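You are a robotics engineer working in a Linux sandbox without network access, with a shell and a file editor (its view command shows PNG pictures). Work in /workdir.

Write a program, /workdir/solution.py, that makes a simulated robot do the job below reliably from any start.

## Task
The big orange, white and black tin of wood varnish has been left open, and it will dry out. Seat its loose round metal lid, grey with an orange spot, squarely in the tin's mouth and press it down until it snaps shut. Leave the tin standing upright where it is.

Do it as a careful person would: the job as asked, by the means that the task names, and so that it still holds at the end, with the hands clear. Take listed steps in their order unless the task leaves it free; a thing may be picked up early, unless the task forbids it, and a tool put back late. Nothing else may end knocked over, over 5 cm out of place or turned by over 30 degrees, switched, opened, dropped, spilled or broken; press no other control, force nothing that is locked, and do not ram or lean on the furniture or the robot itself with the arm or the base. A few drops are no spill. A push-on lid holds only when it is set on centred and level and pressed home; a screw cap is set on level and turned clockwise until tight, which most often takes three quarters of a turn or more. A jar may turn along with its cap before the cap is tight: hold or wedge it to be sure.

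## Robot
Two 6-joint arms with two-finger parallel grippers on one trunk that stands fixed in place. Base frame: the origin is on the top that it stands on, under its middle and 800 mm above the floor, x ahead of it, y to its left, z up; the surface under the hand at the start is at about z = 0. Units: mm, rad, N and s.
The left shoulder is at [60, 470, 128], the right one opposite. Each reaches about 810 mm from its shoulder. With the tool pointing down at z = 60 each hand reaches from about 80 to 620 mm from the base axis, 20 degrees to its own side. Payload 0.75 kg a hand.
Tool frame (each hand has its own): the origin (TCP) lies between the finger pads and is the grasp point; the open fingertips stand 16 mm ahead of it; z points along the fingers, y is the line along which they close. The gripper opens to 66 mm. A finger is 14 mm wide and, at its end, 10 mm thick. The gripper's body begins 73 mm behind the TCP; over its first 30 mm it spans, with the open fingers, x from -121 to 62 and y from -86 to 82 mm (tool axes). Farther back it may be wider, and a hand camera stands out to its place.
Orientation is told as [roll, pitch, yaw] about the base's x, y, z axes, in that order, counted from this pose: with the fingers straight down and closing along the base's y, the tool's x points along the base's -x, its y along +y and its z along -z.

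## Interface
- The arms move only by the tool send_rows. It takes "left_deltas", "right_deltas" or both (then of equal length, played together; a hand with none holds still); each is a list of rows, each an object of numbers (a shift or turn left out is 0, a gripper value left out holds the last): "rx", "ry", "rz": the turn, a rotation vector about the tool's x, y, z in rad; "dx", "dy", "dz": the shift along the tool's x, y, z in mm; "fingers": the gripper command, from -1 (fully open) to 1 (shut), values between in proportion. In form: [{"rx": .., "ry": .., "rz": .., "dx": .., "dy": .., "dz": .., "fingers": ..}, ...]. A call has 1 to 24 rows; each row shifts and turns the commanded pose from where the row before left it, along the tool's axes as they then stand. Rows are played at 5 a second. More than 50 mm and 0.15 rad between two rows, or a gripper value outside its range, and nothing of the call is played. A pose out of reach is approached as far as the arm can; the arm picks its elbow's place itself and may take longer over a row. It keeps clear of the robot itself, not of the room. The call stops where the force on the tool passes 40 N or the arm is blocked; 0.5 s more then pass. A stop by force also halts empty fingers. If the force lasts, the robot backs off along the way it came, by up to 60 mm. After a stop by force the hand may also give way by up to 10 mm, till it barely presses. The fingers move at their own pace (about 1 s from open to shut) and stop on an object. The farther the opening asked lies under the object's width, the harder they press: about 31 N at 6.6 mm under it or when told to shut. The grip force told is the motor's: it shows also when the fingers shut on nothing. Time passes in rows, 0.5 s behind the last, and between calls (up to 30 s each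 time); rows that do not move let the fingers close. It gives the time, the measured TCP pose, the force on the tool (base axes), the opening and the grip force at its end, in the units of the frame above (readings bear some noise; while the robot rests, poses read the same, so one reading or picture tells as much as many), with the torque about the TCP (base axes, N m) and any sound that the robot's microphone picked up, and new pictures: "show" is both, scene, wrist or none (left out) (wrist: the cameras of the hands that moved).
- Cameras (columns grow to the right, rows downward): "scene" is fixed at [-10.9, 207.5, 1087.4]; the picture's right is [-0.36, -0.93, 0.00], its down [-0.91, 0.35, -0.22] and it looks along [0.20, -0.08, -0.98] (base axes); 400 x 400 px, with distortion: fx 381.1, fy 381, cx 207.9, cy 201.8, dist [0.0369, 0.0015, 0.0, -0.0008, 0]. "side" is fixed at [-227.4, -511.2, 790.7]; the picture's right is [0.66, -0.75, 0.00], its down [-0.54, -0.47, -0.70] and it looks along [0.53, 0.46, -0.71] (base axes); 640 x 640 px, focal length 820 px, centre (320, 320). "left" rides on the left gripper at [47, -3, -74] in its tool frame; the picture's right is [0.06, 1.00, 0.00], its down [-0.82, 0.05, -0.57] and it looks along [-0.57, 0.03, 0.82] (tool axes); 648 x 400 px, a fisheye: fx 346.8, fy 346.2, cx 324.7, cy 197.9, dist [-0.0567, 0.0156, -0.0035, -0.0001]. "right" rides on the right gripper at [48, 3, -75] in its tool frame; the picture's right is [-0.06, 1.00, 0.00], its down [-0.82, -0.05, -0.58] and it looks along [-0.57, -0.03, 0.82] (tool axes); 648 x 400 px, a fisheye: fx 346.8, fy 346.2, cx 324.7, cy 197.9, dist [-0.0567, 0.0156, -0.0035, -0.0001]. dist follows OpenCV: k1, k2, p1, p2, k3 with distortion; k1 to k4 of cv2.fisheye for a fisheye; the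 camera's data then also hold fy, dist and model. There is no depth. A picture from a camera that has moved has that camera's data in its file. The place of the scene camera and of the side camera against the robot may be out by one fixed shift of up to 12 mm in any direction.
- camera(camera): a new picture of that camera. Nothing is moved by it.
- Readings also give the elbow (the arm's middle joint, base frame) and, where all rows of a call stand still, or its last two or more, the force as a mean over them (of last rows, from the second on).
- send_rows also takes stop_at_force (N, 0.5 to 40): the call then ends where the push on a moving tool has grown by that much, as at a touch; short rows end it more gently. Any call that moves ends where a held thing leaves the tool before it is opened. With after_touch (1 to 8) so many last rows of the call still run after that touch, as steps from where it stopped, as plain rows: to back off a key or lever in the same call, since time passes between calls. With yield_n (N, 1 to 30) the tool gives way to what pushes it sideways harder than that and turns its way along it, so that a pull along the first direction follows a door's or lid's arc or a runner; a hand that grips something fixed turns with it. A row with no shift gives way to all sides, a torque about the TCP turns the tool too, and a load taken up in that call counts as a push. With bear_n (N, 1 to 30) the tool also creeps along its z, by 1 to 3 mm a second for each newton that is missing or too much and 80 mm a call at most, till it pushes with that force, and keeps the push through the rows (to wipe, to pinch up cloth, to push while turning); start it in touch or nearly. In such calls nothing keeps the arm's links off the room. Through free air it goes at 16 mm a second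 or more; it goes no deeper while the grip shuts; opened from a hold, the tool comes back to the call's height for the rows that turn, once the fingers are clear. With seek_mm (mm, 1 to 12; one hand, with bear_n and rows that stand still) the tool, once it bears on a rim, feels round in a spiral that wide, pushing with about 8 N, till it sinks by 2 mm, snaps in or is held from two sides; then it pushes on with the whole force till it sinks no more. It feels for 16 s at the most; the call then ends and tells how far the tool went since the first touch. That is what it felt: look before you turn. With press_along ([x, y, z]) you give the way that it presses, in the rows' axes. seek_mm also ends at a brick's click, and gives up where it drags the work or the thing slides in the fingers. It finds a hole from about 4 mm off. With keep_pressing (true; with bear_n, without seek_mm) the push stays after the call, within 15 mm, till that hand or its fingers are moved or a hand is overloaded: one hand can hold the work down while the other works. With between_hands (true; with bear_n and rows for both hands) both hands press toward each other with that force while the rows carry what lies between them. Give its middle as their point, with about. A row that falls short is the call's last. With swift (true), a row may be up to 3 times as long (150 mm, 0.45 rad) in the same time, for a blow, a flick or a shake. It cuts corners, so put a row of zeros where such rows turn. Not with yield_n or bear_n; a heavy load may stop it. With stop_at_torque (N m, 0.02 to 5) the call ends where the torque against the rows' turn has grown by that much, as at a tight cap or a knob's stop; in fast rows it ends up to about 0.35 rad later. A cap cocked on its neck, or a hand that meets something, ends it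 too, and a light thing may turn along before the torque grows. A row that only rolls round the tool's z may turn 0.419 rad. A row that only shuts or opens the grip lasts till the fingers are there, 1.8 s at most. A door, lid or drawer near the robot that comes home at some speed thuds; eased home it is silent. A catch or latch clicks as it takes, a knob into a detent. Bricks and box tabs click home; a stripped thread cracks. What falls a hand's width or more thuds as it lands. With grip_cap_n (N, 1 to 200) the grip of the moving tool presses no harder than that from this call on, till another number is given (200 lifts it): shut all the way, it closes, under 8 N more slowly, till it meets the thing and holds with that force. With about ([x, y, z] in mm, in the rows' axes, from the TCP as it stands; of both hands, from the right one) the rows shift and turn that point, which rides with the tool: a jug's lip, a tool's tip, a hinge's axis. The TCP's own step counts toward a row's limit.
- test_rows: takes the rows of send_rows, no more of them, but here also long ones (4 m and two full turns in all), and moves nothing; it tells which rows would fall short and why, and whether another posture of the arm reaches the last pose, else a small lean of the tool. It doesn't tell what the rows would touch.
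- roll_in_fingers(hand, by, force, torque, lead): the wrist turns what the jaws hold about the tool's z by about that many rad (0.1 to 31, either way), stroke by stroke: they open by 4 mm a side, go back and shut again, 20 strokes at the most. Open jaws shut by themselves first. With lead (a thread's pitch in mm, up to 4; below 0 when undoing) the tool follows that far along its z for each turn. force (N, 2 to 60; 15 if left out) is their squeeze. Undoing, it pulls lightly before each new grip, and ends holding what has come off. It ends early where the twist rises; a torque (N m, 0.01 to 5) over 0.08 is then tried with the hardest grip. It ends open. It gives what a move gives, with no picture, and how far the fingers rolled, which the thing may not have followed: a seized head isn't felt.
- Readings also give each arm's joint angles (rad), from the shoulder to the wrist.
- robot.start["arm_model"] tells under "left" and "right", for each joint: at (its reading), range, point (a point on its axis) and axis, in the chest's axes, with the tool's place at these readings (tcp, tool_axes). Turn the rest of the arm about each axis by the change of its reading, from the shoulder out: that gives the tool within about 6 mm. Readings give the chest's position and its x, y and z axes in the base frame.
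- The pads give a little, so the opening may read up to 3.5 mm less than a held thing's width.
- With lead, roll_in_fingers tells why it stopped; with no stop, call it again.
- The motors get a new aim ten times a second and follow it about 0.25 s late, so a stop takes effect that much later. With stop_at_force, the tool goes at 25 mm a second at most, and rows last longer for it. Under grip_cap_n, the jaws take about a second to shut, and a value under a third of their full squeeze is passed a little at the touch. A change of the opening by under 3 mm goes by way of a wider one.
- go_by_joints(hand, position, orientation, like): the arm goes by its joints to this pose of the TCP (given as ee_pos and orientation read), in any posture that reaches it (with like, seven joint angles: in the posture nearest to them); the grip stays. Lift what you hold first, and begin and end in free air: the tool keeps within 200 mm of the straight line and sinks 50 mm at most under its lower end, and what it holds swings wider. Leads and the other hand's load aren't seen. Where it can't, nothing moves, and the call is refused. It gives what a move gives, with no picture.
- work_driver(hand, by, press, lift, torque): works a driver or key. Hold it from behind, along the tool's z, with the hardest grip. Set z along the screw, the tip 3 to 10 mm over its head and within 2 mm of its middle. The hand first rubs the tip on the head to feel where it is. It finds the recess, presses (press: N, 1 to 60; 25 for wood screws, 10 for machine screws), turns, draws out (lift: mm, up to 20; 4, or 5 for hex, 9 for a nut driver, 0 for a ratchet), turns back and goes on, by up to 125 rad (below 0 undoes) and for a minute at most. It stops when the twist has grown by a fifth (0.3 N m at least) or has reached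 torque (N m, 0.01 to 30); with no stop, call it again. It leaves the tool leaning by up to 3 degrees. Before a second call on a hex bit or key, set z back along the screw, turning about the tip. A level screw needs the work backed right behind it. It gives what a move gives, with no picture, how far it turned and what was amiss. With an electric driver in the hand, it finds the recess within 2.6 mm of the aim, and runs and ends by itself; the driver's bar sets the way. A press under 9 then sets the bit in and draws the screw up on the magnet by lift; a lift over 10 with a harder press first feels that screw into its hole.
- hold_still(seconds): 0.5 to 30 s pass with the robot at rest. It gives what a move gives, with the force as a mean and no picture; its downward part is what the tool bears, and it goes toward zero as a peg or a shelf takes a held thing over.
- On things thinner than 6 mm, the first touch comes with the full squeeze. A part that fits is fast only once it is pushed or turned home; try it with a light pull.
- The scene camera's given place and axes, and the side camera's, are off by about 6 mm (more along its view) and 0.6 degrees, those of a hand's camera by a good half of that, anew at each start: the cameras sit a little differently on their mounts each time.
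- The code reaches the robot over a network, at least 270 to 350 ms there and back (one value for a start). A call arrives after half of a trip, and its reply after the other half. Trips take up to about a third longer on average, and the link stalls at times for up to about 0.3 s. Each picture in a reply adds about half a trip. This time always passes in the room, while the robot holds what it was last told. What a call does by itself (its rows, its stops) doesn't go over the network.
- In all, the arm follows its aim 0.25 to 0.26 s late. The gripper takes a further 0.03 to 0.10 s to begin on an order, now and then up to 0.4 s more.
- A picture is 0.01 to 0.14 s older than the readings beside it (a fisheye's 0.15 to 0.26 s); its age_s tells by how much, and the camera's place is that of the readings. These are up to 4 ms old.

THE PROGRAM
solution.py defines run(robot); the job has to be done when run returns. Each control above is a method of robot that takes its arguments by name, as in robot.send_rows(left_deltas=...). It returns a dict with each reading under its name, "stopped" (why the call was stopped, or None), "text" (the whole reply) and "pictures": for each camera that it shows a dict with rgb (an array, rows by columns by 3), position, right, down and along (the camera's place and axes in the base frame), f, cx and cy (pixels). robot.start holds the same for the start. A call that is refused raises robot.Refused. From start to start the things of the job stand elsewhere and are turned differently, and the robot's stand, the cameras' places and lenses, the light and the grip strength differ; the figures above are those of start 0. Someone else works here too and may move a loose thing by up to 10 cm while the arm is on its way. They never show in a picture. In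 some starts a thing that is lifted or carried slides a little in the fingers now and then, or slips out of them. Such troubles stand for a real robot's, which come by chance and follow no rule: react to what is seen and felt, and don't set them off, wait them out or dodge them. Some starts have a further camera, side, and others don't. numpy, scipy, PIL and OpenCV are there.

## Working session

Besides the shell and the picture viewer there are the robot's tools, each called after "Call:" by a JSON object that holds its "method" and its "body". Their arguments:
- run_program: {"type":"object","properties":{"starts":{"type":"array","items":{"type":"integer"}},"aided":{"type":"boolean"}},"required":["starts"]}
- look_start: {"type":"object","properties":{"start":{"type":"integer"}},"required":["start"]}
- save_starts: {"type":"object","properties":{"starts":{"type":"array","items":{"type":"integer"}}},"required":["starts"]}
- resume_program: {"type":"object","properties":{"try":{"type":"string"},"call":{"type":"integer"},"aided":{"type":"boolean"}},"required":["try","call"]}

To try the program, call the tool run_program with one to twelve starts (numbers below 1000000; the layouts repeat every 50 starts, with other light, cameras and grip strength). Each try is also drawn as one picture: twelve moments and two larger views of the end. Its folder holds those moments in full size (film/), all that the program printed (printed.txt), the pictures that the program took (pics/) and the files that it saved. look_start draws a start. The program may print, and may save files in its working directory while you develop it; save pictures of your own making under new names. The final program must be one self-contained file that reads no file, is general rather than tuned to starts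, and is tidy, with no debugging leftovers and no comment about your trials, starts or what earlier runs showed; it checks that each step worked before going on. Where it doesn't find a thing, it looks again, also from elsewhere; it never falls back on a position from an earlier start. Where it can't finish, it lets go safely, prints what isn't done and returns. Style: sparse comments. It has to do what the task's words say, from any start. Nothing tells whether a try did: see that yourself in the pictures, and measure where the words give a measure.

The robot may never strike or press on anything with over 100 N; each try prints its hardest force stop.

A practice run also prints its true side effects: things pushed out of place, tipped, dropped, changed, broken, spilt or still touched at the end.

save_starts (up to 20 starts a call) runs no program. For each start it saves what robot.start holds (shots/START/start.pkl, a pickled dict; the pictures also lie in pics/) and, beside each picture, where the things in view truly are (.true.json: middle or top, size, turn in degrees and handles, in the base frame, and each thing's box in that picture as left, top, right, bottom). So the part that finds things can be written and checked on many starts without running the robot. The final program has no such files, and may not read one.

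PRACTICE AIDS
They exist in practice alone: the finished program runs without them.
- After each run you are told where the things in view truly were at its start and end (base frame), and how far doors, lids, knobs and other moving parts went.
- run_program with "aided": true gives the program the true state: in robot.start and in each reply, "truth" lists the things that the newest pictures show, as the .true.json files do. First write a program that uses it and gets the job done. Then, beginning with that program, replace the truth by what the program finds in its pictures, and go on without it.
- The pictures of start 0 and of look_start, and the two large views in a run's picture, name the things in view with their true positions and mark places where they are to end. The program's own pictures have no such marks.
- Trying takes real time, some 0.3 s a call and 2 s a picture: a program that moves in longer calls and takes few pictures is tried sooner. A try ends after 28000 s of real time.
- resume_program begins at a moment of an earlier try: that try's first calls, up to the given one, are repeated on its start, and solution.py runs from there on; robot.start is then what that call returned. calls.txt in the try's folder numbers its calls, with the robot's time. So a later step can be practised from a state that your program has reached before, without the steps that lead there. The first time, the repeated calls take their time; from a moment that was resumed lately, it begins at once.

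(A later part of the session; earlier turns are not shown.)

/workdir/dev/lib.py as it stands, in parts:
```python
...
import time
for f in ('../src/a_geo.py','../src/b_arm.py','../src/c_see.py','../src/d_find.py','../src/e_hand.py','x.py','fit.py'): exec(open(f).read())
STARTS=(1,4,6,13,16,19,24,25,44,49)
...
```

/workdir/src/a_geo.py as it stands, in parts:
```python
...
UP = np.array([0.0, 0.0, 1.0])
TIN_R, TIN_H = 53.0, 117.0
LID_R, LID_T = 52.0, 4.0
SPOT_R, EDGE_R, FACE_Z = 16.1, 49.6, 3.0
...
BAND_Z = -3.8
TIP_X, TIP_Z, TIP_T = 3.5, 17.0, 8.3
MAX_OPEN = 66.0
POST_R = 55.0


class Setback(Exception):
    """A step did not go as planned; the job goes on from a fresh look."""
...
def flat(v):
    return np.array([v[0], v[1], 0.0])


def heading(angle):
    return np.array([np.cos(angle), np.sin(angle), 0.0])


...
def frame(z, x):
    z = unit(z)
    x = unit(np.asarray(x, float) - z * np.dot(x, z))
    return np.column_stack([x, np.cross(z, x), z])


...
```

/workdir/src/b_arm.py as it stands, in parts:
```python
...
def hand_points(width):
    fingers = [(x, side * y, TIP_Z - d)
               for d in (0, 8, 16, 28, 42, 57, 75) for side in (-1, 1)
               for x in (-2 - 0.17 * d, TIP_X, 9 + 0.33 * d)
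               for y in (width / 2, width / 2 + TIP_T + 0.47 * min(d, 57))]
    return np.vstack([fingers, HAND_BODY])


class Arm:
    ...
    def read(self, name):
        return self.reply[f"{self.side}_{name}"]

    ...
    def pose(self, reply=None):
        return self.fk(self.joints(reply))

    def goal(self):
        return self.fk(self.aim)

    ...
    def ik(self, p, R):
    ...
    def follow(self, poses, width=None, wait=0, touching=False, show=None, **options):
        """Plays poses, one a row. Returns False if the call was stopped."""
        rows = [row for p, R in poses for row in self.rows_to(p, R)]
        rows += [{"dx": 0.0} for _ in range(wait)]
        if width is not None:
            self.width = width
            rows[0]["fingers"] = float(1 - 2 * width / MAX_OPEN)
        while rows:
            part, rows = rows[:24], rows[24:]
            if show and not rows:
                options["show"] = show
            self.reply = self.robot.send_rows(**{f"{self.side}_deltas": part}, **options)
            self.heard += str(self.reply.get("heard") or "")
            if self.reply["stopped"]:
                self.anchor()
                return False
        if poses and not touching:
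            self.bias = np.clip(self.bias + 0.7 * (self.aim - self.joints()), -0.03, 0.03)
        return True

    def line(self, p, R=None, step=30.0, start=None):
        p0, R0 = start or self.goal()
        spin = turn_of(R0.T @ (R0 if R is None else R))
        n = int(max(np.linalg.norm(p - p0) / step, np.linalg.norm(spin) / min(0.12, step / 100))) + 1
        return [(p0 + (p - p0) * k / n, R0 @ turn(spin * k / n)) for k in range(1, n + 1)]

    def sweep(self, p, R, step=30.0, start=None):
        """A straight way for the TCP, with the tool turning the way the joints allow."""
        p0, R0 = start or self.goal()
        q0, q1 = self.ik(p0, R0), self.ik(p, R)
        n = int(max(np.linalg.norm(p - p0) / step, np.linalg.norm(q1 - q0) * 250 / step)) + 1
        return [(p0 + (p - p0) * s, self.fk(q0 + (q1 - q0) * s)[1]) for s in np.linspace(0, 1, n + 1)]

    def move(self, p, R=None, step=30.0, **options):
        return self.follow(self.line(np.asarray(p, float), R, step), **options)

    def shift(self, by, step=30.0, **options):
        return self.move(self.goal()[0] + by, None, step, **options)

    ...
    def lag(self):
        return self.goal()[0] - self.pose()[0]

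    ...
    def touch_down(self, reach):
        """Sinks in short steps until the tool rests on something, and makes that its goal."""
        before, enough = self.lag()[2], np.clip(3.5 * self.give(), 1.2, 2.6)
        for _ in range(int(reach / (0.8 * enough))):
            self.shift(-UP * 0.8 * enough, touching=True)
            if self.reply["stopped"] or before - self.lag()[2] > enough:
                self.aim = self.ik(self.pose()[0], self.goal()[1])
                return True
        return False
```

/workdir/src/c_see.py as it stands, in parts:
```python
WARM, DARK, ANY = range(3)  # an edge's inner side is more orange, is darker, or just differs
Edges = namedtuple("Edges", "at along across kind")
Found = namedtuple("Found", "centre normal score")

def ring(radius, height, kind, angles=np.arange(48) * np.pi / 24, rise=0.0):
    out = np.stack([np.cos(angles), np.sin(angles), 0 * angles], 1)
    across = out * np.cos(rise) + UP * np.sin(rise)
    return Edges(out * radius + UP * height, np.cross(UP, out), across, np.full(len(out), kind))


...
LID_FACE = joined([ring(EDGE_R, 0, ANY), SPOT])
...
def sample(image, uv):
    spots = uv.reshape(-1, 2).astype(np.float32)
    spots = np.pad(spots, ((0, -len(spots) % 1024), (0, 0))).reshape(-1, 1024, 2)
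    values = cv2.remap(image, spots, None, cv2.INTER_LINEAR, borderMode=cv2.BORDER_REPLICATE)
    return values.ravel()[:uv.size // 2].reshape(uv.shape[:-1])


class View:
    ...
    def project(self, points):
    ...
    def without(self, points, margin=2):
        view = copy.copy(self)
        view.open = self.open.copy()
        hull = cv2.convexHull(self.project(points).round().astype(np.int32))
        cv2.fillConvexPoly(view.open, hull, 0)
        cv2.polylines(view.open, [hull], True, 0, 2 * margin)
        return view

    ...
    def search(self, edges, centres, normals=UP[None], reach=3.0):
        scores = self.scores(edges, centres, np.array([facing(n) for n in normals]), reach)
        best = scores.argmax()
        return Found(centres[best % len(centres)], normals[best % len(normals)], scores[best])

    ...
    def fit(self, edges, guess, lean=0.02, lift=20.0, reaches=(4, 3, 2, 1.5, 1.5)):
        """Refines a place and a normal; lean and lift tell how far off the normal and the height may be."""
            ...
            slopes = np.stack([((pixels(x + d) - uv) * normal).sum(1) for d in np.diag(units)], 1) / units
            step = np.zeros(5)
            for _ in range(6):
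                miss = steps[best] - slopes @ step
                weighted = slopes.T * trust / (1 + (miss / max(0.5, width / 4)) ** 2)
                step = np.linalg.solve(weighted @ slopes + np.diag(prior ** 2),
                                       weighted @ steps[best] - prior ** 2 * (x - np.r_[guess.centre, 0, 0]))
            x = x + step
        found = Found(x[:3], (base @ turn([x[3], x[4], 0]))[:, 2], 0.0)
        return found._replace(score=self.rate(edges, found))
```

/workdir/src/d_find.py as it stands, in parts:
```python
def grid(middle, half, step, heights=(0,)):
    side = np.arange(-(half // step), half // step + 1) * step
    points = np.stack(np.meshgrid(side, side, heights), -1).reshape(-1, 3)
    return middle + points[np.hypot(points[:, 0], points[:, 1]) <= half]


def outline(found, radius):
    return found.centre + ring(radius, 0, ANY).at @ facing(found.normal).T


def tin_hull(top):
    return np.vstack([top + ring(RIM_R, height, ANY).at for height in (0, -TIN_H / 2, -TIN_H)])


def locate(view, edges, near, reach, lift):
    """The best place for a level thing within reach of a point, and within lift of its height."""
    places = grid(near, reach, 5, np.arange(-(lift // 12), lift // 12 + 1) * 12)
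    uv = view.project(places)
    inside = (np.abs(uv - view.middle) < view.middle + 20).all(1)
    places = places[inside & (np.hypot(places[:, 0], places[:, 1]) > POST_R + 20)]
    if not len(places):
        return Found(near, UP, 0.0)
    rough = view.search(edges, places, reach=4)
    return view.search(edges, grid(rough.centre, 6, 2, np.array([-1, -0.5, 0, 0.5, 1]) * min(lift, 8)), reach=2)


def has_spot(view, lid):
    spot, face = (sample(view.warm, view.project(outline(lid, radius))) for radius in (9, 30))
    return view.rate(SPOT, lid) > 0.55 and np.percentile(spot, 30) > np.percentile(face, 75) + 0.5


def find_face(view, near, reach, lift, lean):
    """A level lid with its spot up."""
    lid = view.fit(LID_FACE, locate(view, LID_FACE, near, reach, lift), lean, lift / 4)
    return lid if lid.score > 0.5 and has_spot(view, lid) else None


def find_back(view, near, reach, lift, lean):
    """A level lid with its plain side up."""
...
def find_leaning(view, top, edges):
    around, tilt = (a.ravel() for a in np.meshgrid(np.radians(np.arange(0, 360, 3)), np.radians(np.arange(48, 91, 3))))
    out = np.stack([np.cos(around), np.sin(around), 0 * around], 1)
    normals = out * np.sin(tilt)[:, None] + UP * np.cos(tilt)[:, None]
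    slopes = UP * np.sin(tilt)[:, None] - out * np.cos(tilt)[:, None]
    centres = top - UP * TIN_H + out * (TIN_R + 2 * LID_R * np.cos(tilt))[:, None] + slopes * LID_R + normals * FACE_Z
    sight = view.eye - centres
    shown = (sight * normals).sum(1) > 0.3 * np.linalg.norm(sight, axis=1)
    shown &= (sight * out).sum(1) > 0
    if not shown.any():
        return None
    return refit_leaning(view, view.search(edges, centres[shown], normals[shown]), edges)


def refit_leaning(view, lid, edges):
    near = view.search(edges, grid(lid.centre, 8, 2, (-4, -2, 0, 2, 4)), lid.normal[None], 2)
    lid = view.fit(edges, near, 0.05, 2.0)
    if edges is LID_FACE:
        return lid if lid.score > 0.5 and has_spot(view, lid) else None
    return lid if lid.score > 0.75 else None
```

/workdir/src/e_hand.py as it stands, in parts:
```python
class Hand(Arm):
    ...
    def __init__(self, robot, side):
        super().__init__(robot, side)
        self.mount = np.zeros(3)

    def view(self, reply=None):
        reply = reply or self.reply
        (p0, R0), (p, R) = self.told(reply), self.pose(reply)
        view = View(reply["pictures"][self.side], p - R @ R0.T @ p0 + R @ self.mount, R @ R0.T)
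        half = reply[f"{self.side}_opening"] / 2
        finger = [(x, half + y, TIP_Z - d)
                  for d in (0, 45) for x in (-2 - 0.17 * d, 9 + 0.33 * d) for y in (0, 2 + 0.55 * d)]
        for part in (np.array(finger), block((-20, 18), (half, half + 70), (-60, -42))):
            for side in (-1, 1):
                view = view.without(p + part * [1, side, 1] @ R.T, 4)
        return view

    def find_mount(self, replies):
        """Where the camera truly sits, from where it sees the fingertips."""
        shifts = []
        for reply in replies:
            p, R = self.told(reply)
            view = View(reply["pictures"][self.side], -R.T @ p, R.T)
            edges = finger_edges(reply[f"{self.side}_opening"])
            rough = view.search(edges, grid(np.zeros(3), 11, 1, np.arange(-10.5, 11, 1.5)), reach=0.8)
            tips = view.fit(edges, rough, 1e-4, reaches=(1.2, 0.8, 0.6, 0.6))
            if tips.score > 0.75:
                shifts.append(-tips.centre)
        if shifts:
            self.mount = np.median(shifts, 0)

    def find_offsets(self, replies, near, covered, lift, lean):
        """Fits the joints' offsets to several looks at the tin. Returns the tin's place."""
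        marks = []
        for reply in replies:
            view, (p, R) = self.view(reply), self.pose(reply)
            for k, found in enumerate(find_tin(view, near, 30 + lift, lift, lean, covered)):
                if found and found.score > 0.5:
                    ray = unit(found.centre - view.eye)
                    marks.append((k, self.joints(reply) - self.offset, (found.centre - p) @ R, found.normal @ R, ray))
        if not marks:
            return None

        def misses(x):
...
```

View /workdir/dev/v.png

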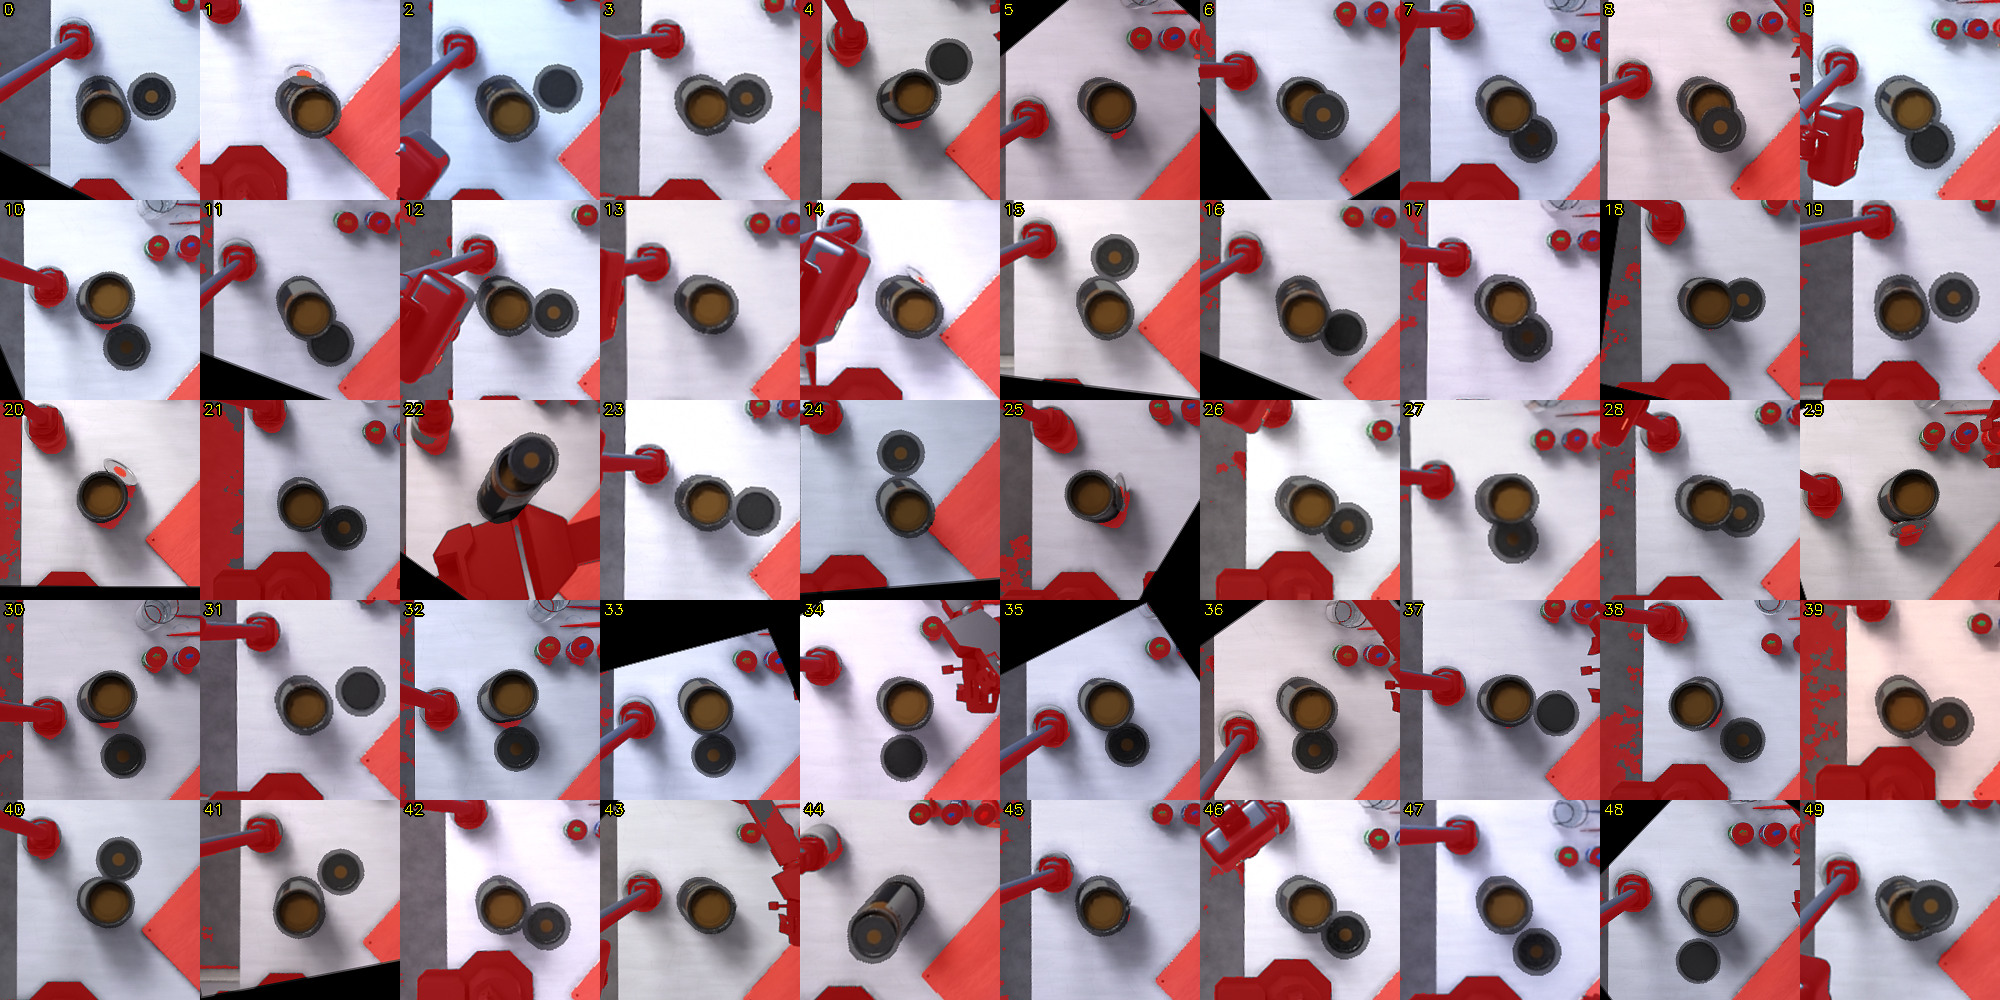

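```bash
cd /workdir/src; python3 - <<'EOF'
import re
def sub(p,a,b):
    s=open(p).read(); assert s.count(a)==1,(p,a,s.count(a)); open(p,'w').write(s.replace(a,b))
sub('a_geo.py',"POST_R = 55.0\n","POST_R = 55.0\nSAFE_Z = 160.0\n")
sub('a_geo.py',"TIP_X, TIP_Z, TIP_T = 3.5, 17.0, 8.3\n","TIP_X, TIP_Z, TIP_T = 3.5, 17.0, 8.3\nTIP = np.array([TIP_X, 0, TIP_Z])\n")
sub('c_see.py','"centre normal score"','"centre normal score edges"')
sub('c_see.py',"scores[best])","scores[best], edges)")
sub('c_see.py',"[:, 2], 0.0)","[:, 2], 0.0, edges)")
sub('d_find.py',"Found(near, UP, 0.0)","Found(near, UP, 0.0, edges)")
sub('b_arm.py','''        """Plays poses, one a row. Returns False if the call was stopped."""''','''        """Plays poses, one a row. Moves in free air teach the bias of the joints."""''')
sub('b_arm.py','''                return False
        if poses''','''                raise Setback(f"the arm was stopped: {self.reply['stopped']}")
        if poses''')
sub('b_arm.py','''-0.03, 0.03)
        return True
''','''-0.03, 0.03)
''')
s=open('b_arm.py').read()
s=s.replace("return self.follow(","self.follow(").replace("return self.move(","self.move(")
s=s.replace('''            if self.reply["stopped"] or before - self.lag()[2] > enough:
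                self.aim = self.ik(self.pose()[0], self.goal()[1])
                return True
        return False
''','''            if before - self.lag()[2] > enough:
                self.aim = self.ik(self.pose()[0], self.goal()[1])
                return
        raise Setback("the fingers found nothing under them")
''')
open('b_arm.py','w').write(s)
s=open('d_find.py').read()
s=s.replace("return refit_leaning(view, view.search(edges, centres[shown], normals[shown]), edges)","return refit_leaning(view, view.search(edges, centres[shown], normals[shown]))")
s=s[:s.index("def refit_leaning")]+'''def refit_leaning(view, lid):
    near = view.search(lid.edges, grid(lid.centre, 8, 2, (-4, -2, 0, 2, 4)), lid.normal[None], 2)
    lid = view.fit(lid.edges, near, 0.05, 2.0)
    if lid.edges is LID_FACE:
        return lid if lid.score > 0.5 and has_spot(view, lid) else None
    return lid if lid.score > 0.75 else None


def find_lying(view, top, near, reach, lift, lean):
    """The lid flat on the table, either way up."""
    beside, near = view.without(tin_hull(top), 1), flat(near) + UP * FACE_Z
    return find_face(beside, near, reach, lift, lean) or find_back(beside, near, reach, lift, lean)


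def is_leaning(lid):
    return lid.normal[2] < 0.8


def is_on_tin(lid):
    return lid.centre[2] > 0.8 * TIN_H


class Table:
    """Tells bare table from the things on it, by the scene picture."""

    def __init__(self, view, top, lid):
        for known in [tin_hull(top), flat(top) + ring(95, 0, ANY).at] + ([outline(lid, LID_R)] if lid else []):
            view = view.without(known, 3)
        tint = view.warm * 30 / np.exp(view.light / 4)
        around = view.project(grid(flat(top), 220, 10))
        around = around[sample(view.open, around) > 0.5]
        light = sample(view.light, around)
        usual = np.percentile(light, 60)
        odd = (tint > np.median(sample(tint, around)[light >= usual]) + 0.13) | (view.light < usual - 3.6)
        odd = cv2.morphologyEx((odd * view.open).astype(np.uint8), cv2.MORPH_OPEN, np.ones((2, 2), np.uint8))
        self.view, self.gap = view, cv2.distanceTransform(1 - odd, cv2.DIST_L2, 3)

    def room(self, points):
        """How far the nearest of some points is from anything else on the table, or from its near edge."""
        if not len(points):
            return np.inf
        below = points * [1, 1, 0]
        scale = np.linalg.norm(below - self.view.eye, axis=1) / self.view.focal[0]
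        return min((sample(self.gap, self.view.project(below)) * scale).min(), below[:, 0].min() + 50)


'''
open('d_find.py','w').write(s)

s=open('e_hand.py').read()
s=s.replace('''        self.mount = np.zeros(3)

''','''        self.mount = np.zeros(3)
        self.load = np.zeros((0, 3))

    def points(self, poses, width):
        shape = np.vstack([hand_points(width), self.load])
        return np.array([p + shape @ R.T for p, R in poses])

    def strain(self, poses, width):
        """How near some poses come to the joints' ends and to the robot itself; infinite if too near."""
        joints = np.array([self.ik(p, R) for p, R in poses])
        margin = min(map(self.margin, joints))
        if margin < 0.03 or np.abs(np.diff(joints, axis=0)).max(initial=0) > 2:
            return np.inf
        x, y, z = self.points(poses, width).reshape(-1, 3).T
        gap = min((np.hypot(x, y) - np.where(z < 110, POST_R, 30)).min(),
                  np.hypot(x - self.shoulder[0], y - self.shoulder[1]).min() - 80)
        return np.inf if gap < 15 else 5 * max(0, 0.4 - margin) + max(0, 50 - gap) / 25

    def route(self, p, R):
        """The way to a pose, over the top of the things on the table."""
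        way = self.sweep(p, R)
        lows = self.points(way, MAX_OPEN)[..., 2].min(1)
        way = [(a + UP * max(0, SAFE_Z - low), b) for (a, b), low in zip(way, lows)]
        return self.line(*way[0]) + way[1:] + self.line(p, R, start=way[-1])

    def travel(self, p, R, **options):
        way = self.route(p, R)
        if not np.isfinite(self.strain(way, self.width)):
            stop = self.rest()
            self.follow(self.route(*stop))
            way = self.route(p, R)
        self.follow(way, **options)

    def rest(self):
        return self.shoulder + [250, -20 * np.sign(self.shoulder[1]), 180], frame(-UP, [-1, 0, 0])

    def aimed(self, target, direction, distance, roll):
        R = frame(direction, heading(roll)) @ self.SIGHT.T
        return target - direction * distance - R @ self.CAMERA, R

    def holds(self):
        return self.width == 0 and 1.2 < self.read("opening") < 9

''')
open('e_hand.py','w').write(s+'\n\n')
EOF
tail -5 b_arm.py | cat -A | tail -4; tail -3 c_see.py | cat -A | tail -3
```

```text
                return$
        raise Setback("the fingers found nothing under them")$
$
$
        return found._replace(score=self.rate(edges, found))$
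$
$
```

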